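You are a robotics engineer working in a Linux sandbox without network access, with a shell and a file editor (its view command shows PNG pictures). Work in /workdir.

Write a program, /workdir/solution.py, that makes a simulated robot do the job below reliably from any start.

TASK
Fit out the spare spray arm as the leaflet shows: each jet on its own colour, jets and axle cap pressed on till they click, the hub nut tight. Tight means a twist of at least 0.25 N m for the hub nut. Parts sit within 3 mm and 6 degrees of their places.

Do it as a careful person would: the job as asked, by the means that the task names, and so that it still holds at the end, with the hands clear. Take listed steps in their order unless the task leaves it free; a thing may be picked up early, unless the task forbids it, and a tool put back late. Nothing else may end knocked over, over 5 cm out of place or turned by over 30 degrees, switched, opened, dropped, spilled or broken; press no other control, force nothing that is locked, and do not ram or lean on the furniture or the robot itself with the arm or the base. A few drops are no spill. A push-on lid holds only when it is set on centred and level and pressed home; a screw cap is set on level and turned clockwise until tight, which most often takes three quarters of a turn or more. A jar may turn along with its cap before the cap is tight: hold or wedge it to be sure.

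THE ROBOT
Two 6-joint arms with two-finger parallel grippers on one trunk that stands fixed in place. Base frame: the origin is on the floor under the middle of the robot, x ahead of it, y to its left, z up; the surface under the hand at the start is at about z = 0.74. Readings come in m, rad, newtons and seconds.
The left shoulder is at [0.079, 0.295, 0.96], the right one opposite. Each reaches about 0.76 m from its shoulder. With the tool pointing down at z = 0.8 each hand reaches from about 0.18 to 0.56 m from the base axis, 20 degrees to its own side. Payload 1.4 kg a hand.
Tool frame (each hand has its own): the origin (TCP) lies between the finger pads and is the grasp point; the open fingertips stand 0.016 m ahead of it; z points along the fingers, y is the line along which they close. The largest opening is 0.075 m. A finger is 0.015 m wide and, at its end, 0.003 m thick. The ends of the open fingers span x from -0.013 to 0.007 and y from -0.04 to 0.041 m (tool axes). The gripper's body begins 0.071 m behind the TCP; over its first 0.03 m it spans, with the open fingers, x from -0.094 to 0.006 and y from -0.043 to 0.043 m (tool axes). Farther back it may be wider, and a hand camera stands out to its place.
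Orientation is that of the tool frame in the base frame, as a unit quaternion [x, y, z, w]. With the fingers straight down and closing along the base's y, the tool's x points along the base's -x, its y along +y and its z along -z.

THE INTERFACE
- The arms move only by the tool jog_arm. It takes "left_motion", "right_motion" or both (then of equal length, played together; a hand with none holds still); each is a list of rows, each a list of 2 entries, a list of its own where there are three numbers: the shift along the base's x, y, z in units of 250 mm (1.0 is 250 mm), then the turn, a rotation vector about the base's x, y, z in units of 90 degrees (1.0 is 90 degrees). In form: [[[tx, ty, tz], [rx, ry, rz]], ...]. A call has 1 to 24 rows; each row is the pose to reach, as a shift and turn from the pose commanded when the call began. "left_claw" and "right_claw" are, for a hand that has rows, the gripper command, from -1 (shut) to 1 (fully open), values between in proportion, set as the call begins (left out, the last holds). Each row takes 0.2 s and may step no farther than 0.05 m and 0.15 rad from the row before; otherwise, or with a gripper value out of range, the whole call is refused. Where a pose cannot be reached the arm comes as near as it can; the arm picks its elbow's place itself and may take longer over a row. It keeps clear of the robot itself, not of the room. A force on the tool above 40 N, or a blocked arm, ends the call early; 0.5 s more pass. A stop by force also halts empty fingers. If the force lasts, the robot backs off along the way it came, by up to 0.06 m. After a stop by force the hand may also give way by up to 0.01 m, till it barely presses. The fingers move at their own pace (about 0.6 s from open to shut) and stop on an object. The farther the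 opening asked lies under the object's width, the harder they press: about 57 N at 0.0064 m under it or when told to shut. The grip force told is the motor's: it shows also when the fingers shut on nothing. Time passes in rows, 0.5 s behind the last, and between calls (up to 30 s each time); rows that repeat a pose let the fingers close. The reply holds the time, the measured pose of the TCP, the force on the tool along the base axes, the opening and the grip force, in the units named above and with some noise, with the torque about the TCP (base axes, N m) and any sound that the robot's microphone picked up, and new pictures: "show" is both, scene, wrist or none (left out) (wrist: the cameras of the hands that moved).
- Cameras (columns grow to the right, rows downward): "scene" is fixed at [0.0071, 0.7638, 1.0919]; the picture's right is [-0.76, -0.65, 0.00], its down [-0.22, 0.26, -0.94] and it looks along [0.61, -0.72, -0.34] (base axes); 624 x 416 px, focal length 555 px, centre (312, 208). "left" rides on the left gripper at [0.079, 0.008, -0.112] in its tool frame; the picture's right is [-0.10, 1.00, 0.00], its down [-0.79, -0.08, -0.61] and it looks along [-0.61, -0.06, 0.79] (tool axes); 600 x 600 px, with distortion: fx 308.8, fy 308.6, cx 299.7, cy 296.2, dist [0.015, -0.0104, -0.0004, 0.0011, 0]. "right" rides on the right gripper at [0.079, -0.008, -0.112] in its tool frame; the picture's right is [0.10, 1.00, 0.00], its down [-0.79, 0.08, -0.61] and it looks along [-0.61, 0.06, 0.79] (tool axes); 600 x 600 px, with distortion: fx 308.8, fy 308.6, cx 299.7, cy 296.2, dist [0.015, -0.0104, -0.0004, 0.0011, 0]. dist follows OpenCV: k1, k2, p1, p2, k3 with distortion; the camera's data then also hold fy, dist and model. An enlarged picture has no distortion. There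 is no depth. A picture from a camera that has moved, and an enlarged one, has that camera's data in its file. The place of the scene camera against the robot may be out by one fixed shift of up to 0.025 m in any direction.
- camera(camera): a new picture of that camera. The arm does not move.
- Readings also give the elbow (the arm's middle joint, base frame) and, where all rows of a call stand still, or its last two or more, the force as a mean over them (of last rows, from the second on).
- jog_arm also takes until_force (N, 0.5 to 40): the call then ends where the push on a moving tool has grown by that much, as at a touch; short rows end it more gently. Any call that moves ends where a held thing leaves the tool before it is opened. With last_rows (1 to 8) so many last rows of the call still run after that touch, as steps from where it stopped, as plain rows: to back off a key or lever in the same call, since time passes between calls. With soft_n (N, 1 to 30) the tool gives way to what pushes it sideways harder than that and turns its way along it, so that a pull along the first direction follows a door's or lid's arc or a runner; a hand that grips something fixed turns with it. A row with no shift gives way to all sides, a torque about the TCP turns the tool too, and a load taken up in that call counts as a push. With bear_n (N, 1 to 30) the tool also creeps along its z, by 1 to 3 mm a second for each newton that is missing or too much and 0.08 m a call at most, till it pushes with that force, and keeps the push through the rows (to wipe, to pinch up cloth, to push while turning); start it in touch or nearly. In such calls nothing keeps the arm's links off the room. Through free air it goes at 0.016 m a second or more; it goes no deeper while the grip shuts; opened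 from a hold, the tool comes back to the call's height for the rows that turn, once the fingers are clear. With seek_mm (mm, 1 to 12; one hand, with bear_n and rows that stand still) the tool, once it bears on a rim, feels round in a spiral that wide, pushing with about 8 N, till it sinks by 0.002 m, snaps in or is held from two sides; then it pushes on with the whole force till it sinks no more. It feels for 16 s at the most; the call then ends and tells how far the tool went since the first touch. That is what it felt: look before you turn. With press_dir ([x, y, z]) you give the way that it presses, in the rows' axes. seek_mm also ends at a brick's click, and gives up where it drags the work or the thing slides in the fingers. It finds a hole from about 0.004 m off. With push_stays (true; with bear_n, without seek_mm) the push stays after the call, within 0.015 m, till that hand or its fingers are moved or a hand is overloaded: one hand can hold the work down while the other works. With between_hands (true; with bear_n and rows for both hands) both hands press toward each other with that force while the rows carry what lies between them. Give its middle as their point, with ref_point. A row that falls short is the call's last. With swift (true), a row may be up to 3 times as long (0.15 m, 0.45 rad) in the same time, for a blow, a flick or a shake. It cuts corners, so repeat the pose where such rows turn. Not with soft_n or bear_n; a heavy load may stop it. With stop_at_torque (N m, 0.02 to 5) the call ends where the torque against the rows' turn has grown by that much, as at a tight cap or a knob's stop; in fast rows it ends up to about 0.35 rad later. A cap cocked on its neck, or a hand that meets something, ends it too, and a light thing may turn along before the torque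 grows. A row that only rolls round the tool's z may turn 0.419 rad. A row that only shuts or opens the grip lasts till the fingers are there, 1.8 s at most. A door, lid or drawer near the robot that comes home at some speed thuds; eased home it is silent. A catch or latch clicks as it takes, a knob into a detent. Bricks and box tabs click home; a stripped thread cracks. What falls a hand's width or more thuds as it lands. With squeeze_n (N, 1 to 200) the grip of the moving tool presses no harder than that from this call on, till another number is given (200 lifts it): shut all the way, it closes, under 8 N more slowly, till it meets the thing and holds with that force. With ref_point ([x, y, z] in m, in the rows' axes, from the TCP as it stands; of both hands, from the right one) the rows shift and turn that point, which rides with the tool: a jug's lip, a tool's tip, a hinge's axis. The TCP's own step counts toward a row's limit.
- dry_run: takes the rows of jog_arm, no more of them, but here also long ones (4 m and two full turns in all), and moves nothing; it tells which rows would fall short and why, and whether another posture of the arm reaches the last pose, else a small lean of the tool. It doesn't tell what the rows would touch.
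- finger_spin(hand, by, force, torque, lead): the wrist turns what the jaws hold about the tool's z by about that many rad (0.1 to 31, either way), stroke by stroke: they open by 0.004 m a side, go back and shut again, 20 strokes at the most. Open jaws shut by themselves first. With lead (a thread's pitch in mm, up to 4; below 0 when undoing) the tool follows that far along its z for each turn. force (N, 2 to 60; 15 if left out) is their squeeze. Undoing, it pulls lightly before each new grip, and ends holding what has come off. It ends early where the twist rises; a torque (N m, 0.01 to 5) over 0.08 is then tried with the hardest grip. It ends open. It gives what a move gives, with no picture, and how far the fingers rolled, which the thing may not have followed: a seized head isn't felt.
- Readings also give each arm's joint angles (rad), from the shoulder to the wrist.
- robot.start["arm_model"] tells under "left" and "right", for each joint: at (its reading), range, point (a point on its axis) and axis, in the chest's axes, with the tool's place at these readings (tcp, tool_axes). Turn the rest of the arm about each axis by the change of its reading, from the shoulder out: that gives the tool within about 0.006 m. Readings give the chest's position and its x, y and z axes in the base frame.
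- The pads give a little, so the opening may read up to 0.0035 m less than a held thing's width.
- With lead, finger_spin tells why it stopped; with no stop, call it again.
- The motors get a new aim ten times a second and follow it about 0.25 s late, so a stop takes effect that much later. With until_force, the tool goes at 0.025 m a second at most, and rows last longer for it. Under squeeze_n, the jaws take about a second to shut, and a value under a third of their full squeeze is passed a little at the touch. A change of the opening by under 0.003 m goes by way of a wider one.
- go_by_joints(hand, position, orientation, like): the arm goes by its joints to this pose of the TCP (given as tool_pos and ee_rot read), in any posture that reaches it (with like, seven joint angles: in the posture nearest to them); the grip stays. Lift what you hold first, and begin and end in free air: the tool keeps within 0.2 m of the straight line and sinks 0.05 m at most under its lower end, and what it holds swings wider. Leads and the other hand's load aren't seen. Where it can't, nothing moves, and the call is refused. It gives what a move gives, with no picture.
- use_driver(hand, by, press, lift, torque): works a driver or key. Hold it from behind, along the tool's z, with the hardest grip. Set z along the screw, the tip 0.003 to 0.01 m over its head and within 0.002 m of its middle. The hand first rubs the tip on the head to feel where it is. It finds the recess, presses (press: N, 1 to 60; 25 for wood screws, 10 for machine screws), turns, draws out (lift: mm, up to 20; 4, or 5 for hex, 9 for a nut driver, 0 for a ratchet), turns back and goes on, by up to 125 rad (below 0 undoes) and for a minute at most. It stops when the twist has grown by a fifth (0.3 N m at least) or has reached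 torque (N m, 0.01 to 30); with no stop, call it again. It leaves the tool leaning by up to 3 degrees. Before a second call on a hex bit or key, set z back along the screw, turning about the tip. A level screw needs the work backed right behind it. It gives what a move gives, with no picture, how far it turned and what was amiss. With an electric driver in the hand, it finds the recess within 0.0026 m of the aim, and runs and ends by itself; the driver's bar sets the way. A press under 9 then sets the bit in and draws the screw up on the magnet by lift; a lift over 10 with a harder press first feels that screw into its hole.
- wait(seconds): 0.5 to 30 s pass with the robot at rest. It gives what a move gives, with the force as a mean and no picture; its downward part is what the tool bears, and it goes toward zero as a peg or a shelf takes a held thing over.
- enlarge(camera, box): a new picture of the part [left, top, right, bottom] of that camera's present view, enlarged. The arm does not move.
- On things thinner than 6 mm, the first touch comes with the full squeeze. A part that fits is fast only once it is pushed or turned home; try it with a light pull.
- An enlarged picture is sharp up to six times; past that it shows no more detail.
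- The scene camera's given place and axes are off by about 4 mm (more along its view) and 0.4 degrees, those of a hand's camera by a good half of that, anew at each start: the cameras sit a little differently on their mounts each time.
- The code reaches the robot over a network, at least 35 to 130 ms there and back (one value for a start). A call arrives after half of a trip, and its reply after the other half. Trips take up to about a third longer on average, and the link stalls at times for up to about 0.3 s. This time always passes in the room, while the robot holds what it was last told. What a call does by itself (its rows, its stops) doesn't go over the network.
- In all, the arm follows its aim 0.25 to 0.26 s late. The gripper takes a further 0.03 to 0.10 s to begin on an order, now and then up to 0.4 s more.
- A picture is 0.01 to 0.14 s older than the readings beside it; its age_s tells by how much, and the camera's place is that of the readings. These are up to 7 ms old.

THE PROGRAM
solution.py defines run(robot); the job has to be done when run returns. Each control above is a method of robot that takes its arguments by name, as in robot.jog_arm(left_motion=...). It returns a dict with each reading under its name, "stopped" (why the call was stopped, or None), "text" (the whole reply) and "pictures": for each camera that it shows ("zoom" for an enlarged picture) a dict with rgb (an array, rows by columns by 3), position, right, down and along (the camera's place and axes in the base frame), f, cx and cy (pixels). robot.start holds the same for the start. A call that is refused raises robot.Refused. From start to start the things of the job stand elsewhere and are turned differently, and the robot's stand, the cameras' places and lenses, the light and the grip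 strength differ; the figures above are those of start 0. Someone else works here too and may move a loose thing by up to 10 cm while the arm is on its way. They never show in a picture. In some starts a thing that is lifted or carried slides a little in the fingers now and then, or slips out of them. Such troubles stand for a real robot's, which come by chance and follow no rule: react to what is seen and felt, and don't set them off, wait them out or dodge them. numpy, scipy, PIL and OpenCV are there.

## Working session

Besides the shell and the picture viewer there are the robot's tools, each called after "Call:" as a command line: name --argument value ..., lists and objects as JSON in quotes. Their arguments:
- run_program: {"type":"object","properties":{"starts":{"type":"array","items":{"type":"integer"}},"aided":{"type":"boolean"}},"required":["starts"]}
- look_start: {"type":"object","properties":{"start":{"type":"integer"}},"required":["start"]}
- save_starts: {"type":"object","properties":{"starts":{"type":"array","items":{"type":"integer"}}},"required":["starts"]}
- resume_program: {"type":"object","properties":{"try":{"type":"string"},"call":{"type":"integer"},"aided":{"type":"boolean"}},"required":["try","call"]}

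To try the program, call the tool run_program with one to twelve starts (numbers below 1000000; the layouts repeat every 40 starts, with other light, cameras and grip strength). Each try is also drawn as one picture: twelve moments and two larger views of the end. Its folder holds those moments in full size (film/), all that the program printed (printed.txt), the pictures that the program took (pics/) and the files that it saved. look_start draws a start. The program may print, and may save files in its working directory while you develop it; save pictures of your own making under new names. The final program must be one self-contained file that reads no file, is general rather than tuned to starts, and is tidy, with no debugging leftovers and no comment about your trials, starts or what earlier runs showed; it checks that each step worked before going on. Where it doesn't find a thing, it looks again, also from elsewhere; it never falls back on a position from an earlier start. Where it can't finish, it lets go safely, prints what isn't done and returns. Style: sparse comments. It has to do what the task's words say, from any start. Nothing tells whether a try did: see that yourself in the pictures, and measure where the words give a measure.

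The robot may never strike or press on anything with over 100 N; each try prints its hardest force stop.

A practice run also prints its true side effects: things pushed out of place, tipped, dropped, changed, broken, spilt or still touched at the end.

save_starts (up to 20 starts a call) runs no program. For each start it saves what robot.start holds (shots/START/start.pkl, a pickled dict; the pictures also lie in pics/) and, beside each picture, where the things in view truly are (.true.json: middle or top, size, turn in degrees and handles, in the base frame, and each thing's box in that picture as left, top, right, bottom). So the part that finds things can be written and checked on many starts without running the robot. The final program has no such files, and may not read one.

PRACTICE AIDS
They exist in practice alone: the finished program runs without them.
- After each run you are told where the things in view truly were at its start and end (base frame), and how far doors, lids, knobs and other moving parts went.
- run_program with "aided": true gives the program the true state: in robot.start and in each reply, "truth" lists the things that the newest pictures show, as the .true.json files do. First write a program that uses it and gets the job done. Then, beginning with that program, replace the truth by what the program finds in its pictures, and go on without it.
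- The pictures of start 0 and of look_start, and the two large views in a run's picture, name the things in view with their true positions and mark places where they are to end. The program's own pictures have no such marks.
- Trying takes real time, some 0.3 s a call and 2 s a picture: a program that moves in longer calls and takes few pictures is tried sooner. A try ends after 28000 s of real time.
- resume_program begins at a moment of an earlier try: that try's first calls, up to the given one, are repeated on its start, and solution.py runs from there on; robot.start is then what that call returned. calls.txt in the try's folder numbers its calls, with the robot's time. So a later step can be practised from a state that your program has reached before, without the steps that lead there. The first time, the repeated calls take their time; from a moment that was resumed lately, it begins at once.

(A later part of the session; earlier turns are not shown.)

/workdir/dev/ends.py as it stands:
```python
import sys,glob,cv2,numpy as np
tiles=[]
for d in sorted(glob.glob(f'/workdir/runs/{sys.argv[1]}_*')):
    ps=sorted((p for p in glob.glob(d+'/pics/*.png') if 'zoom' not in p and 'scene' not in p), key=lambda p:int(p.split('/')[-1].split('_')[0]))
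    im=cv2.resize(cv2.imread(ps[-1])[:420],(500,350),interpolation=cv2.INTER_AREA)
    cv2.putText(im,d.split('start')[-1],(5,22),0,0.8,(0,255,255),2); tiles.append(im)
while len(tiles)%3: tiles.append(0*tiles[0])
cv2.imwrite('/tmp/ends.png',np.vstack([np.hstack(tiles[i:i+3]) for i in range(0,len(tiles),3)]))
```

View /tmp/ends.png

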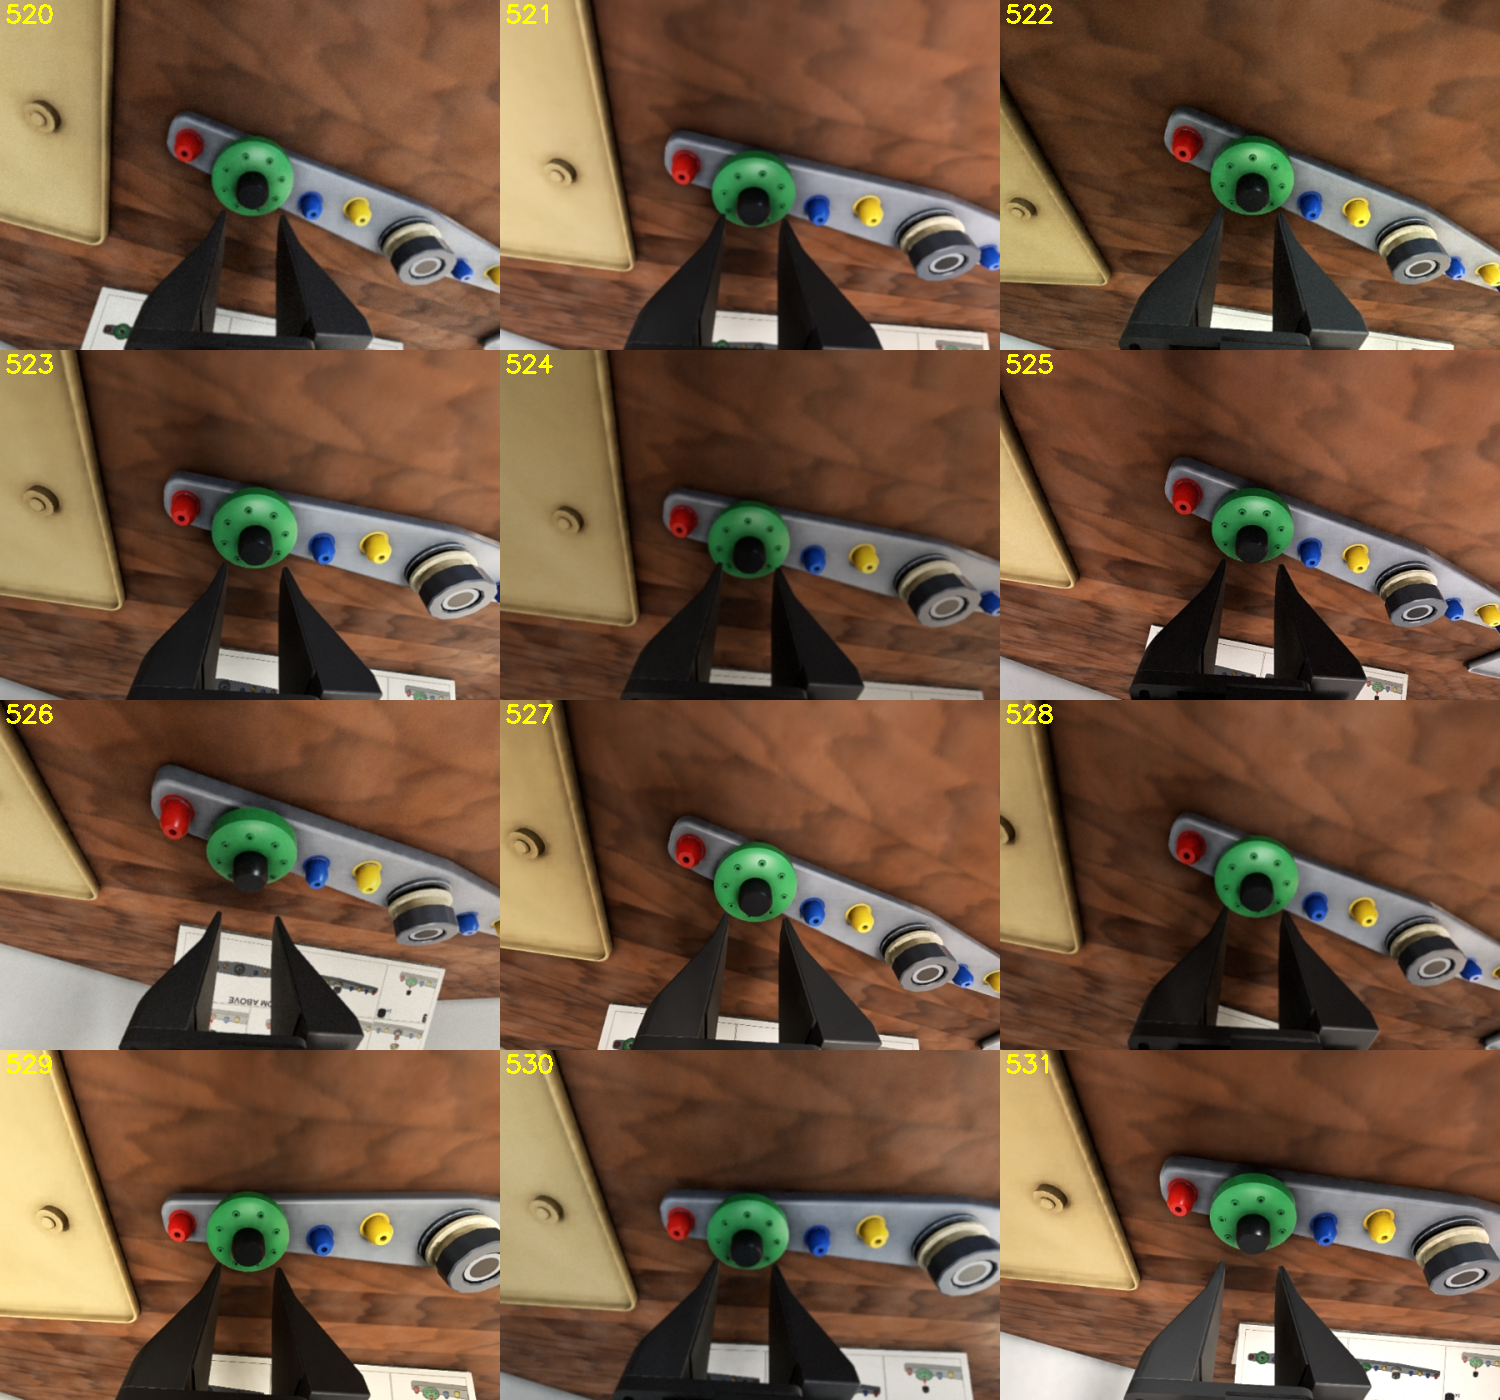

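Call:
run_program --starts '[572,573,574,575,576,577,578,579,580,581,582,583]'

```text
start 572: the program ran to its end; ended at 802 s after 612 calls; force stops 0; side effects: none; picture: runs/034_start572/film.png
truly, at the start (base frame, m): spare spray arm middle [0.515, -0.021, 0.766], turned -90.0 degrees; hub seal middle [0.454, 0.278, 0.755], turned -90.0 degrees; bearing bush middle [0.682, 0.235, 0.746], turned -167.0 degrees; thrust washer middle [0.529, -0.318, 0.754], turned -90.0 degrees; spray disc middle [0.473, -0.398, 0.751], turned 88.0 degrees; red spray jet middle [0.337, 0.097, 0.748], turned -132.0 degrees; blue spray jet middle [0.328, 0.415, 0.748], turned 10.0 degrees; yellow spray jet middle [0.656, -0.247, 0.748], turned -127.0 degrees; blue spray jet middle [0.364, 0.127, 0.748], turned -32.0 degrees; yellow spray jet middle [0.614, 0.421, 0.748], turned -174.0 degrees; blue spray jet middle [0.377, -0.455, 0.748], turned 44.0 degrees; red spray jet middle [0.64, 0.185, 0.748], turned 100.0 degrees; hub nut middle [0.315, 0.261, 0.748], turned 75.0 degrees; axle cap middle [0.575, -0.357, 0.752], turned -11.0 degrees; grey narrow tray middle [0.489, 0.314, 0.747], turned -90.0 degrees; beige narrow tray middle [0.489, -0.356, 0.747], turned -90.0 degrees
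truly, at the end (base frame, m): spare spray arm middle [0.516, -0.023, 0.766], turned -92.0 degrees; hub seal middle [0.516, -0.024, 0.763], turned -119.0 degrees; bearing bush middle [0.516, -0.023, 0.772], turned 173.0 degrees; spray disc middle [0.51, -0.173, 0.77], turned -14.0 degrees; red spray jet middle [0.524, 0.172, 0.766], turned -110.0 degrees; blue spray jet middle [0.525, 0.049, 0.766], turned -51.0 degrees; yellow spray jet middle [0.507, -0.083, 0.766], turned -129.0 degrees; blue spray jet middle [0.526, 0.132, 0.766], turned -24.0 degrees; yellow spray jet middle [0.517, 0.092, 0.766], turned 158.0 degrees; blue spray jet middle [0.517, -0.12, 0.766], turned 124.0 degrees; hub nut middle [0.516, -0.023, 0.786], turned 16.0 degrees; axle cap middle [0.51, -0.173, 0.786], turned 11.0 degrees; green glass cloth middle [0.476, 0.531, 0.764], its own corners [[0.521, 0.575, 0.743], [0.487, 0.47, 0.741], [0.533, 0.487, 0.773], [0.449, 0.642, 0.741]], 20% lying open; red tea towel middle [0.509, -0.549, 0.76], its own corners [[0.392, -0.554, 0.741], [0.483, -0.588, 0.741], [0.637, -0.497, 0.741], [0.544, -0.579, 0.774]], 17% lying open; beige narrow tray middle [0.489, -0.358, 0.747], turned -90.0 degrees; grey narrow tray middle [0.489, 0.314, 0.747], turned -90.0 degrees

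start 573: the program ran to its end; ended at 846 s after 642 calls; force stops 0; side effects: none; picture: runs/034_start573/film.png
truly, at the start (base frame, m): spare spray arm middle [0.479, 0.014, 0.766], turned -90.0 degrees; hub seal middle [0.419, 0.313, 0.755], turned -90.0 degrees; bearing bush middle [0.418, 0.465, 0.746], turned -146.0 degrees; thrust washer middle [0.494, -0.283, 0.754], turned -90.0 degrees; spray disc middle [0.401, -0.211, 0.747], turned -43.0 degrees; red spray jet middle [0.58, 0.237, 0.748], turned 141.0 degrees; blue spray jet middle [0.626, 0.338, 0.748], turned -155.0 degrees; yellow spray jet middle [0.361, -0.172, 0.748], turned 9.0 degrees; blue spray jet middle [0.287, 0.495, 0.748], turned -68.0 degrees; yellow spray jet middle [0.639, 0.407, 0.748], turned -173.0 degrees; blue spray jet middle [0.655, -0.253, 0.748], turned 60.0 degrees; red spray jet middle [0.605, 0.17, 0.748], turned -80.0 degrees; hub nut middle [0.296, 0.151, 0.748], turned 158.0 degrees; axle cap middle [0.291, -0.214, 0.748], turned 69.0 degrees; green glass cloth middle [0.441, 0.567, 0.764], its own corners [[0.485, 0.61, 0.743], [0.451, 0.505, 0.741], [0.498, 0.522, 0.773], [0.414, 0.677, 0.741]], 20% lying open; grey narrow tray middle [0.454, 0.349, 0.747], turned -90.0 degrees
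truly, at the end (base frame, m): spare spray arm middle [0.485, 0.012, 0.766], turned -91.0 degrees; hub seal middle [0.485, 0.012, 0.763], turned -116.0 degrees; bearing bush middle [0.485, 0.012, 0.772], turned 148.0 degrees; spray disc middle [0.481, -0.138, 0.77], turned -150.0 degrees; red spray jet middle [0.48, -0.186, 0.766], turned -174.0 degrees; blue spray jet middle [0.493, 0.084, 0.766], turned 157.0 degrees; yellow spray jet middle [0.478, -0.048, 0.766], turned 55.0 degrees; blue spray jet middle [0.492, 0.167, 0.766], turned -109.0 degrees; yellow spray jet middle [0.484, 0.127, 0.766], turned 163.0 degrees; blue spray jet middle [0.488, -0.085, 0.766], turned 73.0 degrees; red spray jet middle [0.49, 0.207, 0.766], turned -80.0 degrees; hub nut middle [0.485, 0.012, 0.786], turned 148.0 degrees; axle cap middle [0.481, -0.138, 0.786], turned 41.0 degrees; green glass cloth middle [0.441, 0.566, 0.764], its own corners [[0.485, 0.61, 0.743], [0.451, 0.505, 0.741], [0.496, 0.52, 0.771], [0.414, 0.677, 0.741]], 20% lying open; red tea towel middle [0.473, -0.513, 0.76], its own corners [[0.356, -0.518, 0.741], [0.448, -0.553, 0.741], [0.602, -0.462, 0.741], [0.509, -0.543, 0.774]], 17% lying open; grey narrow tray middle [0.454, 0.349, 0.747], turned -90.0 degrees

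start 574: the program ran to its end; ended at 817 s after 595 calls; force stops 0; side effects: none; picture: runs/034_start574/film.png
truly, at the start (base frame, m): spare spray arm middle [0.444, -0.163, 0.766], turned -90.0 degrees; hub seal middle [0.384, 0.137, 0.755], turned -90.0 degrees; bearing bush middle [0.352, 0.3, 0.746], turned 36.0 degrees; thrust washer middle [0.459, -0.46, 0.754], turned -90.0 degrees; spray disc middle [0.351, -0.453, 0.751], turned -132.0 degrees; red spray jet middle [0.247, 0.158, 0.748], turned 110.0 degrees; blue spray jet middle [0.489, 0.158, 0.752], turned 116.0 degrees; yellow spray jet middle [0.261, -0.276, 0.748], turned 37.0 degrees; blue spray jet middle [0.546, 0.044, 0.748], turned -80.0 degrees; yellow spray jet middle [0.269, -0.055, 0.748], turned -166.0 degrees; blue spray jet middle [0.622, -0.579, 0.748], turned -2.0 degrees; red spray jet middle [0.593, 0.064, 0.748], turned 63.0 degrees; hub nut middle [0.419, 0.212, 0.752], turned 60.0 degrees; axle cap middle [0.304, -0.502, 0.752], turned -65.0 degrees; green glass cloth middle [0.405, 0.39, 0.764], its own corners [[0.45, 0.433, 0.743], [0.416, 0.328, 0.741], [0.462, 0.345, 0.773], [0.378, 0.5, 0.741]], 20% lying open; grey narrow tray middle [0.419, 0.173, 0.747], turned -90.0 degrees
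truly, at the end (base frame, m): spare spray arm middle [0.444, -0.166, 0.766], turned -91.0 degrees; hub seal middle [0.445, -0.166, 0.763], turned -133.0 degrees; bearing bush middle [0.444, -0.167, 0.772], turned -36.0 degrees; spray disc middle [0.442, -0.317, 0.77], turned -115.0 degrees; red spray jet middle [0.447, 0.029, 0.766], turned 30.0 degrees; blue spray jet middle [0.451, -0.094, 0.766], turned 79.0 degrees; blue spray jet middle [0.45, -0.011, 0.766], turned -81.0 degrees; yellow spray jet middle [0.442, -0.051, 0.766], turned -120.0 degrees; red spray jet middle [0.441, -0.364, 0.766], turned 8.0 degrees; hub nut middle [0.444, -0.166, 0.786], turned 7.0 degrees; axle cap middle [0.442, -0.316, 0.786], turned -38.0 degrees; beige narrow tray middle [0.419, -0.498, 0.747], turned -90.0 degrees; red tea towel middle [0.438, -0.69, 0.76], its own corners [[0.321, -0.695, 0.741], [0.413, -0.73, 0.741], [0.566, -0.639, 0.741], [0.474, -0.72, 0.774]], 17% lying open; grey narrow tray middle [0.418, 0.173, 0.747], turned -90.0 degrees

start 575: the program ran to its end; ended at 782 s after 590 calls; force stops 0; side effects: none; picture: runs/034_start575/film.png
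truly, at the start (base frame, m): spare spray arm middle [0.485, -0.056, 0.766], turned -93.0 degrees; hub seal middle [0.419, 0.243, 0.755], turned -90.0 degrees; bearing bush middle [0.323, 0.093, 0.746], turned -50.0 degrees; thrust washer middle [0.494, -0.354, 0.754], turned -90.0 degrees; spray disc middle [0.303, -0.254, 0.747], turned 58.0 degrees; red spray jet middle [0.515, 0.26, 0.752], turned -90.0 degrees; blue spray jet middle [0.65, 0.319, 0.748], turned 60.0 degrees; yellow spray jet middle [0.618, -0.489, 0.748], turned 52.0 degrees; blue spray jet middle [0.286, 0.163, 0.748], turned 37.0 degrees; yellow spray jet middle [0.281, 0.362, 0.748], turned -115.0 degrees; blue spray jet middle [0.435, -0.347, 0.752], turned 178.0 degrees; red spray jet middle [0.264, 0.289, 0.748], turned -144.0 degrees; hub nut middle [0.58, 0.292, 0.752], turned 151.0 degrees; axle cap middle [0.686, -0.316, 0.748], turned 133.0 degrees; beige narrow tray middle [0.454, -0.392, 0.747], turned -90.0 degrees; grey narrow tray middle [0.454, 0.279, 0.747], turned -90.0 degrees
truly, at the end (base frame, m): spare spray arm middle [0.48, -0.052, 0.766], turned -95.0 degrees; hub seal middle [0.48, -0.052, 0.763], turned -112.0 degrees; bearing bush middle [0.48, -0.051, 0.772], turned -69.0 degrees; spray disc middle [0.467, -0.202, 0.77], turned 51.0 degrees; red spray jet middle [0.497, 0.143, 0.766], turned -83.0 degrees; blue spray jet middle [0.492, 0.019, 0.766], turned 33.0 degrees; yellow spray jet middle [0.469, -0.111, 0.766], turned 85.0 degrees; blue spray jet middle [0.496, 0.102, 0.766], turned 51.0 degrees; yellow spray jet middle [0.486, 0.063, 0.766], turned 174.0 degrees; blue spray jet middle [0.476, -0.149, 0.766], turned -165.0 degrees; red spray jet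 middle [0.463, -0.249, 0.766], turned 140.0 degrees; hub nut middle [0.48, -0.052, 0.786], turned 108.0 degrees; axle cap middle [0.467, -0.201, 0.786], turned 148.0 degrees; green glass cloth middle [0.441, 0.496, 0.764], its own corners [[0.485, 0.539, 0.743], [0.451, 0.435, 0.741], [0.498, 0.451, 0.773], [0.414, 0.606, 0.741]], 20% lying open; red tea towel middle [0.473, -0.584, 0.76], its own corners [[0.356, -0.589, 0.741], [0.448, -0.624, 0.741], [0.602, -0.533, 0.741], [0.509, -0.614, 0.774]], 17% lying open; beige narrow tray middle [0.454, -0.392, 0.747], turned -90.0 degrees

start 576: the program ran to its end; ended at 741 s after 598 calls; force stops 0; side effects: none; picture: runs/034_start576/film.png
truly, at the start (base frame, m): spare spray arm middle [0.444, -0.021, 0.766], turned -90.0 degrees; hub seal middle [0.384, 0.278, 0.755], turned -90.0 degrees; bearing bush middle [0.245, 0.318, 0.746], turned -35.0 degrees; thrust washer middle [0.459, -0.318, 0.754], turned -90.0 degrees; spray disc middle [0.407, -0.356, 0.751], turned -43.0 degrees; red spray jet middle [0.622, 0.211, 0.748], turned 139.0 degrees; blue spray jet middle [0.258, 0.11, 0.748], turned 127.0 degrees; yellow spray jet middle [0.313, -0.256, 0.748], turned -68.0 degrees; blue spray jet middle [0.422, 0.33, 0.752], turned 101.0 degrees; yellow spray jet middle [0.489, 0.288, 0.752], turned -100.0 degrees; blue spray jet middle [0.571, -0.457, 0.748], turned -173.0 degrees; red spray jet middle [0.278, 0.153, 0.748], turned 127.0 degrees; hub nut middle [0.318, 0.201, 0.748], turned -88.0 degrees; axle cap middle [0.322, -0.31, 0.752], turned -97.0 degrees; grey narrow tray middle [0.419, 0.314, 0.747], turned -90.0 degrees; beige narrow tray middle [0.419, -0.356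, 0.747], turned -90.0 degrees
truly, at the end (base frame, m): spare spray arm middle [0.441, -0.023, 0.766], turned -92.0 degrees; hub seal middle [0.441, -0.023, 0.763], turned -113.0 degrees; bearing bush middle [0.441, -0.023, 0.772], turned 11.0 degrees; spray disc middle [0.436, -0.173, 0.77], turned -83.0 degrees; red spray jet middle [0.434, -0.221, 0.766], turned 83.0 degrees; blue spray jet middle [0.45, 0.049, 0.766], turned 157.0 degrees; yellow spray jet middle [0.433, -0.083, 0.766], turned -119.0 degrees; blue spray jet middle [0.45, 0.132, 0.766], turned 80.0 degrees; yellow spray jet middle [0.441, 0.092, 0.766], turned -120.0 degrees; blue spray jet middle [0.442, -0.12, 0.766], turned -131.0 degrees; red spray jet middle [0.448, 0.172, 0.766], turned 162.0 degrees; hub nut middle [0.441, -0.023, 0.786], turned -82.0 degrees; axle cap middle [0.435, -0.173, 0.786], turned -88.0 degrees; green glass cloth middle [0.405, 0.531, 0.764], its own corners [[0.45, 0.575, 0.743], [0.416, 0.47, 0.741], [0.463, 0.487, 0.773], [0.378, 0.642, 0.741]], 20% lying open; red tea towel middle [0.438, -0.549, 0.76], its own corners [[0.321, -0.554, 0.741], [0.413, -0.588, 0.741], [0.566, -0.497, 0.741], [0.474, -0.579, 0.774]], 17% lying open; beige narrow tray middle [0.419, -0.356, 0.747], turned -90.0 degrees

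start 577: the program ran to its end; ended at 813 s after 614 calls; force stops 0; side effects: none; picture: runs/034_start577/film.png
truly, at the start (base frame, m): spare spray arm middle [0.515, -0.021, 0.766], turned -90.0 degrees; hub seal middle [0.454, 0.278, 0.755], turned -90.0 degrees; bearing bush middle [0.687, 0.239, 0.746], turned -79.0 degrees; thrust washer middle [0.528, -0.329, 0.754], turned -88.0 degrees; spray disc middle [0.396, -0.332, 0.751], turned 53.0 degrees; red spray jet middle [0.396, 0.331, 0.752], turned -107.0 degrees; blue spray jet middle [0.333, 0.433, 0.748], turned 44.0 degrees; yellow spray jet middle [0.459, -0.262, 0.748], turned 176.0 degrees; blue spray jet middle [0.628, 0.366, 0.752], turned 139.0 degrees; yellow spray jet middle [0.307, 0.207, 0.748], turned -9.0 degrees; blue spray jet middle [0.481, -0.419, 0.752], turned 28.0 degrees; red spray jet middle [0.318, 0.094, 0.748], turned -170.0 degrees; hub nut middle [0.421, 0.194, 0.748], turned 94.0 degrees; axle cap middle [0.702, -0.293, 0.748], turned -158.0 degrees; grey narrow tray middle [0.489, 0.314, 0.747], turned -90.0 degrees; beige narrow tray middle [0.489, -0.369, 0.747], turned -88.0 degrees
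truly, at the end (base frame, m): spare spray arm middle [0.512, -0.027, 0.766], turned -93.0 degrees; hub seal middle [0.512, -0.027, 0.763], turned -130.0 degrees; bearing bush middle [0.512, -0.027, 0.772], turned -100.0 degrees; spray disc middle [0.504, -0.177, 0.77], turned 38.0 degrees; red spray jet middle [0.501, -0.224, 0.766], turned -177.0 degrees; blue spray jet middle [0.524, 0.128, 0.766], turned 13.0 degrees; yellow spray jet middle [0.503, -0.086, 0.766], turned 177.0 degrees; blue spray jet middle [0.522, 0.045, 0.766], turned 116.0 degrees; yellow spray jet middle [0.514, 0.088, 0.766], turned 4.0 degrees; blue spray jet middle [0.512, -0.124, 0.766], turned 45.0 degrees; red spray jet middle [0.523, 0.168, 0.766], turned -156.0 degrees; hub nut middle [0.512, -0.027, 0.786], turned 63.0 degrees; axle cap middle [0.504, -0.177, 0.786], turned -144.0 degrees; green glass cloth middle [0.476, 0.531, 0.764], its own corners [[0.521, 0.575, 0.743], [0.487, 0.47, 0.741], [0.533, 0.487, 0.773], [0.449, 0.642, 0.741]], 20% lying open; red tea towel middle [0.509, -0.549, 0.76], its own corners [[0.392, -0.554, 0.741], [0.483, -0.588, 0.741], [0.637, -0.497, 0.741], [0.544, -0.579, 0.774]], 17% lying open; beige narrow tray middle [0.489, -0.369, 0.747], turned -88.0 degrees

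start 578: the program ran to its end; ended at 932 s after 667 calls; force stops 0; side effects: none; picture: runs/034_start578/film.png
truly, at the start (base frame, m): spare spray arm middle [0.515, -0.163, 0.766], turned -90.0 degrees; hub seal middle [0.454, 0.137, 0.755], turned -90.0 degrees; bearing bush middle [0.651, 0.066, 0.746], turned -65.0 degrees; thrust washer middle [0.53, -0.453, 0.754], turned -89.0 degrees; spray disc middle [0.386, -0.349, 0.747], turned -83.0 degrees; red spray jet middle [0.435, 0.043, 0.748], turned 120.0 degrees; blue spray jet middle [0.351, 0.198, 0.752], turned -60.0 degrees; yellow spray jet middle [0.454, -0.505, 0.752], turned -30.0 degrees; blue spray jet middle [0.324, 0.122, 0.748], turned -49.0 degrees; yellow spray jet middle [0.341, 0.277, 0.748], turned -59.0 degrees; blue spray jet middle [0.628, -0.466, 0.752], turned 53.0 degrees; red spray jet middle [0.528, 0.262, 0.748], turned 41.0 degrees; hub nut middle [0.348, 0.027, 0.748], turned -130.0 degrees; axle cap middle [0.301, -0.387, 0.748], turned 1.0 degrees; green glass cloth middle [0.476, 0.39, 0.764], its own corners [[0.521, 0.433, 0.743], [0.487, 0.328, 0.741], [0.533, 0.345, 0.773], [0.449, 0.5, 0.741]], 20% lying open; grey narrow tray middle [0.489, 0.173, 0.747], turned -90.0 degrees
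truly, at the end (base frame, m): spare spray arm middle [0.516, -0.164, 0.766], turned -93.0 degrees; hub seal middle [0.516, -0.164, 0.763], turned -126.0 degrees; bearing bush middle [0.515, -0.164, 0.772], turned -98.0 degrees; spray disc middle [0.507, -0.314, 0.77], turned -129.0 degrees; red spray jet middle [0.527, 0.031, 0.766], turned 127.0 degrees; blue spray jet middle [0.526, -0.092, 0.766], turned -102.0 degrees; yellow spray jet middle [0.506, -0.224, 0.766], turned -5.0 degrees; blue spray jet middle [0.527, -0.009, 0.766], turned -76.0 degrees; yellow spray jet middle [0.518, -0.049, 0.766], turned -79.0 degrees; blue spray jet middle [0.515, -0.261, 0.766], turned 56.0 degrees; red spray jet middle [0.504, -0.362, 0.766], turned -118.0 degrees; hub nut middle [0.516, -0.164, 0.786], turned -167.0 degrees; axle cap middle [0.507, -0.314, 0.786], turned 19.0 degrees; green glass cloth middle [0.476, 0.39, 0.764], its own corners [[0.521, 0.433, 0.743], [0.487, 0.328, 0.741], [0.533, 0.345, 0.773], [0.449, 0.5, 0.741]], 20% lying open; beige narrow tray middle [0.491, -0.492, 0.747], turned -89.0 degrees; red tea towel middle [0.509, -0.69, 0.76], its own corners [[0.392, -0.695, 0.741], [0.483, -0.73, 0.741], [0.637, -0.639, 0.741], [0.544, -0.72, 0.774]], 17% lying open

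start 579: the program ran to its end; ended at 882 s after 633 calls; force stops 0; side effects: none; picture: runs/034_start579/film.png
truly, at the start (base frame, m): spare spray arm middle [0.409, -0.057, 0.766], turned -90.0 degrees; hub seal middle [0.348, 0.243, 0.755], turned -90.0 degrees; bearing bush middle [0.252, 0.102, 0.746], turned -18.0 degrees; thrust washer middle [0.437, -0.332, 0.754], turned -84.0 degrees; spray disc middle [0.595, -0.34, 0.747], turned 179.0 degrees; red spray jet middle [0.216, 0.055, 0.748], turned 125.0 degrees; blue spray jet middle [0.604, 0.326, 0.748], turned 179.0 degrees; yellow spray jet middle [0.615, -0.418, 0.748], turned -36.0 degrees; yellow spray jet middle [0.56, 0.17, 0.748], turned 97.0 degrees; blue spray jet middle [0.215, -0.303, 0.748], turned 25.0 degrees; red spray jet middle [0.557, 0.374, 0.748], turned 113.0 degrees; hub nut middle [0.516, 0.42, 0.748], turned 141.0 degrees; axle cap middle [0.236, -0.189, 0.748], turned -78.0 degrees; grey narrow tray middle [0.383, 0.279, 0.747], turned -90.0 degrees; green glass cloth middle [0.37, 0.496, 0.764], its own corners [[0.415, 0.539, 0.743], [0.381, 0.435, 0.741], [0.427, 0.451, 0.773], [0.343, 0.606, 0.741]], 20% lying open; beige narrow tray middle [0.402, -0.374, 0.747], turned -84.0 degrees
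truly, at the end (base frame, m): spare spray arm middle [0.403, -0.056, 0.766], turned -93.0 degrees; hub seal middle [0.403, -0.056, 0.763], turned -108.0 degrees; bearing bush middle [0.403, -0.056, 0.772], turned -51.0 degrees; spray disc middle [0.397, -0.205, 0.77], turned 137.0 degrees; red spray jet middle [0.413, 0.139, 0.766], turned 146.0 degrees; blue spray jet middle [0.414, 0.099, 0.766], turned 154.0 degrees; yellow spray jet middle [0.395, -0.116, 0.766], turned -2.0 degrees; blue spray jet middle [0.413, 0.016, 0.766], turned -144.0 degrees; yellow spray jet middle [0.405, 0.059, 0.766], turned 84.0 degrees; blue spray jet middle [0.404, -0.153, 0.766], turned 26.0 degrees; red spray jet middle [0.394, -0.254, 0.766], turned 42.0 degrees; hub nut middle [0.403, -0.056, 0.786], turned 78.0 degrees; axle cap middle [0.396, -0.206, 0.786], turned -112.0 degrees; green glass cloth middle [0.37, 0.496, 0.764], its own corners [[0.415, 0.539, 0.743], [0.381, 0.435, 0.741], [0.427, 0.451, 0.773], [0.343, 0.606, 0.741]], 20% lying open; red tea towel middle [0.402, -0.584, 0.76], its own corners [[0.285, -0.589, 0.741], [0.377, -0.624, 0.741], [0.531, -0.533, 0.741], [0.438, -0.614, 0.774]], 17% lying open; beige narrow tray middle [0.402, -0.374, 0.747], turned -84.0 degrees

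start 580: the program ran to its end; ended at 875 s after 625 calls; force stops 0; side effects: none; picture: runs/034_start580/film.png
truly, at the start (base frame, m): spare spray arm middle [0.444, -0.092, 0.766], turned -90.0 degrees; hub seal middle [0.384, 0.207, 0.755], turned -90.0 degrees; bearing bush middle [0.342, 0.362, 0.746], turned -57.0 degrees; thrust washer middle [0.459, -0.389, 0.754], turned -90.0 degrees; spray disc middle [0.262, -0.229, 0.747], turned 58.0 degrees; red spray jet middle [0.341, 0.286, 0.752], turned -64.0 degrees; blue spray jet middle [0.23, 0.208, 0.748], turned 38.0 degrees; yellow spray jet middle [0.61, -0.483, 0.748], turned 116.0 degrees; blue spray jet middle [0.415, 0.299, 0.752], turned -63.0 degrees; yellow spray jet middle [0.58, 0.346, 0.748], turned -77.0 degrees; blue spray jet middle [0.637, -0.334, 0.748], turned 170.0 degrees; red spray jet middle [0.255, 0.297, 0.748], turned 68.0 degrees; hub nut middle [0.245, 0.149, 0.748], turned -55.0 degrees; axle cap middle [0.55, -0.429, 0.752], turned -169.0 degrees; beige narrow tray middle [0.419, -0.427, 0.747], turned -90.0 degrees; grey narrow tray middle [0.419, 0.243, 0.747], turned -90.0 degrees
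truly, at the end (base frame, m): spare spray arm middle [0.44, -0.089, 0.766], turned -92.0 degrees; hub seal middle [0.44, -0.089, 0.763], turned -128.0 degrees; bearing bush middle [0.44, -0.089, 0.772], turned -106.0 degrees; spray disc middle [0.434, -0.239, 0.77], turned -62.0 degrees; red spray jet middle [0.448, 0.106, 0.766], turned -72.0 degrees; blue spray jet middle [0.449, -0.017, 0.766], turned 126.0 degrees; yellow spray jet middle [0.431, -0.149, 0.766], turned 144.0 degrees; blue spray jet middle [0.449, 0.066, 0.766], turned -88.0 degrees; yellow spray jet middle [0.441, 0.026, 0.766], turned -95.0 degrees; blue spray jet middle [0.441, -0.186, 0.766], turned -174.0 degrees; red spray jet middle [0.432, -0.287, 0.766], turned -8.0 degrees; hub nut middle [0.44, -0.089, 0.786], turned -60.0 degrees; axle cap middle [0.434, -0.239, 0.786], turned -159.0 degrees; red tea towel middle [0.438, -0.619, 0.76], its own corners [[0.321, -0.624, 0.741], [0.413, -0.659, 0.741], [0.566, -0.568, 0.741], [0.474, -0.649, 0.774]], 17% lying open; beige narrow tray middle [0.419, -0.427, 0.747], turned -90.0 degrees; grey narrow tray middle [0.419, 0.243, 0.747], turned -90.0 degrees

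start 581: the program ran to its end; ended at 800 s after 605 calls; force stops 0; side effects: none; picture: runs/034_start581/film.png
truly, at the start (base frame, m): spare spray arm middle [0.444, -0.092, 0.766], turned -90.0 degrees; hub seal middle [0.384, 0.207, 0.755], turned -90.0 degrees; bearing bush middle [0.524, 0.133, 0.746], turned -119.0 degrees; thrust washer middle [0.468, -0.43, 0.754], turned -88.0 degrees; spray disc middle [0.257, -0.233, 0.747], turned 78.0 degrees; red spray jet middle [0.244, 0.35, 0.748], turned -4.0 degrees; blue spray jet middle [0.29, 0.401, 0.748], turned -175.0 degrees; yellow spray jet middle [0.325, -0.298, 0.748], turned -91.0 degrees; blue spray jet middle [0.45, 0.269, 0.752], turned 33.0 degrees; yellow spray jet middle [0.518, 0.387, 0.748], turned 29.0 degrees; blue spray jet middle [0.582, -0.32, 0.748], turned -28.0 degrees; red spray jet middle [0.457, 0.374, 0.748], turned 84.0 degrees; hub nut middle [0.592, 0.309, 0.748], turned -10.0 degrees; axle cap middle [0.271, -0.336, 0.748], turned 152.0 degrees; grey narrow tray middle [0.418, 0.243, 0.747], turned -90.0 degrees; green glass cloth middle [0.405, 0.46, 0.764], its own corners [[0.45, 0.504, 0.743], [0.416, 0.399, 0.741], [0.462, 0.416, 0.773], [0.378, 0.571, 0.741]], 20% lying open
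truly, at the end (base frame, m): spare spray arm middle [0.439, -0.092, 0.766], turned -93.0 degrees; hub seal middle [0.439, -0.093, 0.763], turned -118.0 degrees; bearing bush middle [0.439, -0.093, 0.772], turned -99.0 degrees; spray disc middle [0.432, -0.243, 0.77], turned -22.0 degrees; red spray jet middle [0.429, -0.29, 0.766], turned -95.0 degrees; blue spray jet middle [0.448, -0.021, 0.766], turned 100.0 degrees; yellow spray jet middle [0.43, -0.152, 0.766], turned -82.0 degrees; blue spray jet middle [0.449, 0.062, 0.766], turned 13.0 degrees; yellow spray jet middle [0.44, 0.023, 0.766], turned -1.0 degrees; blue spray jet middle [0.439, -0.189, 0.766], turned -22.0 degrees; red spray jet middle [0.448, 0.103, 0.766], turned 57.0 degrees; hub nut middle [0.439, -0.092, 0.786], turned -59.0 degrees; axle cap middle [0.432, -0.242, 0.786], turned -171.0 degrees; green glass cloth middle [0.405, 0.46, 0.764], its own corners [[0.45, 0.504, 0.743], [0.416, 0.399, 0.741], [0.462, 0.416, 0.773], [0.378, 0.571, 0.741]], 20% lying open; beige narrow tray middle [0.429, -0.47, 0.747], turned -88.0 degrees; red tea towel middle [0.438, -0.619, 0.76], its own corners [[0.321, -0.624, 0.741], [0.413, -0.659, 0.741], [0.566, -0.568, 0.741], [0.474, -0.649, 0.774]], 17% lying open

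start 582: the program ran to its end; ended at 949 s after 669 calls; force stops 0; side effects: none; picture: runs/034_start582/film.png
truly, at the start (base frame, m): spare spray arm middle [0.515, -0.163, 0.766], turned -90.0 degrees; hub seal middle [0.495, 0.178, 0.755], turned -104.0 degrees; bearing bush middle [0.358, 0.056, 0.746], turned -171.0 degrees; thrust washer middle [0.532, -0.46, 0.754], turned -86.0 degrees; spray disc middle [0.477, -0.509, 0.751], turned -178.0 degrees; red spray jet middle [0.592, 0.069, 0.748], turned -165.0 degrees; blue spray jet middle [0.451, 0.247, 0.752], turned -25.0 degrees; yellow spray jet middle [0.716, -0.548, 0.748], turned 100.0 degrees; blue spray jet middle [0.305, 0.163, 0.748], turned 20.0 degrees; yellow spray jet middle [0.337, 0.272, 0.748], turned 4.0 degrees; blue spray jet middle [0.611, -0.473, 0.752], turned -33.0 degrees; red spray jet middle [0.636, 0.136, 0.752], turned -17.0 degrees; hub nut middle [0.335, -0.037, 0.748], turned -106.0 degrees; axle cap middle [0.655, -0.625, 0.748], turned -120.0 degrees; grey narrow tray middle [0.538, 0.205, 0.747], turned -104.0 degrees; green glass cloth middle [0.476, 0.39, 0.764], its own corners [[0.521, 0.433, 0.743], [0.487, 0.328, 0.741], [0.533, 0.345, 0.773], [0.449, 0.5, 0.741]], 20% lying open
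truly, at the end (base frame, m): spare spray arm middle [0.518, -0.167, 0.766], turned -94.0 degrees; hub seal middle [0.518, -0.167, 0.763], turned -148.0 degrees; bearing bush middle [0.517, -0.167, 0.772], turned 162.0 degrees; spray disc middle [0.508, -0.317, 0.77], turned 147.0 degrees; red spray jet middle [0.53, 0.028, 0.766], turned -163.0 degrees; blue spray jet middle [0.528, -0.096, 0.766], turned -61.0 degrees; yellow spray jet middle [0.508, -0.226, 0.766], turned 128.0 degrees; blue spray jet middle [0.53, -0.012, 0.766], turned -14.0 degrees; yellow spray jet middle [0.521, -0.052, 0.766], turned -33.0 degrees; blue spray jet middle [0.516, -0.264, 0.766], turned -13.0 degrees; red spray jet middle [0.505, -0.365, 0.766], turned -75.0 degrees; hub nut middle [0.518, -0.167, 0.786], turned -148.0 degrees; axle cap middle [0.508, -0.317, 0.786], turned -94.0 degrees; green glass cloth middle [0.476, 0.39, 0.764], its own corners [[0.521, 0.433, 0.743], [0.487, 0.328, 0.741], [0.533, 0.345, 0.773], [0.449, 0.5, 0.741]], 20% lying open; beige narrow tray middle [0.495, -0.5, 0.747], turned -86.0 degrees; red tea towel middle [0.509, -0.69, 0.76], its own corners [[0.391, -0.695, 0.741], [0.483, -0.73, 0.741], [0.645, -0.644, 0.741], [0.544, -0.72, 0.774]], 18% lying open

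start 583: the program ran to its end; ended at 820 s after 638 calls; force stops 1, the hardest at 40 N; side effects: none; picture: runs/034_start583/film.png
truly, at the start (base frame, m): spare spray arm middle [0.479, 0.014, 0.766], turned -90.0 degrees; hub seal middle [0.419, 0.313, 0.755], turned -90.0 degrees; bearing bush middle [0.304, 0.171, 0.746], turned -44.0 degrees; thrust washer middle [0.494, -0.283, 0.754], turned -90.0 degrees; spray disc middle [0.364, -0.288, 0.751], turned 11.0 degrees; red spray jet middle [0.591, 0.219, 0.748], turned 139.0 degrees; blue spray jet middle [0.639, 0.366, 0.748], turned -38.0 degrees; yellow spray jet middle [0.661, -0.335, 0.748], turned 20.0 degrees; blue spray jet middle [0.277, 0.28, 0.748], turned -45.0 degrees; yellow spray jet middle [0.385, 0.206, 0.748], turned 85.0 degrees; blue spray jet middle [0.429, -0.224, 0.748], turned -92.0 degrees; red spray jet middle [0.59, 0.36, 0.752], turned 2.0 degrees; hub nut middle [0.465, 0.392, 0.752], turned -54.0 degrees; axle cap middle [0.31, -0.214, 0.748], turned -44.0 degrees; grey narrow tray middle [0.454, 0.349, 0.747], turned -90.0 degrees; beige narrow tray middle [0.454, -0.321, 0.747], turned -90.0 degrees
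truly, at the end (base frame, m): spare spray arm middle [0.488, 0.017, 0.766], turned -93.0 degrees; hub seal middle [0.488, 0.016, 0.763], turned -119.0 degrees; bearing bush middle [0.488, 0.017, 0.772], turned -35.0 degrees; spray disc middle [0.478, -0.133, 0.77], turned 33.0 degrees; red spray jet middle [0.476, -0.181, 0.766], turned 90.0 degrees; blue spray jet middle [0.5, 0.171, 0.766], turned -60.0 degrees; yellow spray jet middle [0.478, -0.043, 0.766], turned 52.0 degrees; blue spray jet middle [0.498, 0.088, 0.766], turned -18.0 degrees; yellow spray jet middle [0.49, 0.132, 0.766], turned 85.0 degrees; blue spray jet middle [0.487, -0.08, 0.766], turned -157.0 degrees; red spray jet middle [0.499, 0.211, 0.766], turned -14.0 degrees; hub nut middle [0.488, 0.017, 0.786], turned -94.0 degrees; axle cap middle [0.479, -0.133, 0.786], turned -41.0 degrees; green glass cloth middle [0.441, 0.567, 0.764], its own corners [[0.485, 0.61, 0.743], [0.451, 0.505, 0.741], [0.498, 0.522, 0.773], [0.414, 0.677, 0.741]], 20% lying open; red tea towel middle [0.473, -0.513, 0.76], its own corners [[0.356, -0.518, 0.741], [0.448, -0.553, 0.741], [0.602, -0.462, 0.741], [0.509, -0.543, 0.774]], 17% lying open; grey narrow tray middle [0.454, 0.349, 0.747], turned -90.0 degrees
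```

```bash
cd /workdir; cat runs/034_*/printed.txt | wc -c; python3 dev/ends.py 034; grep -vE '^[0-9]+ [0-9.]+ s (jog_arm|camera|enlarge)$' runs/034_start583/calls.txt | cut -c1-200 | head
```

```text
0
```

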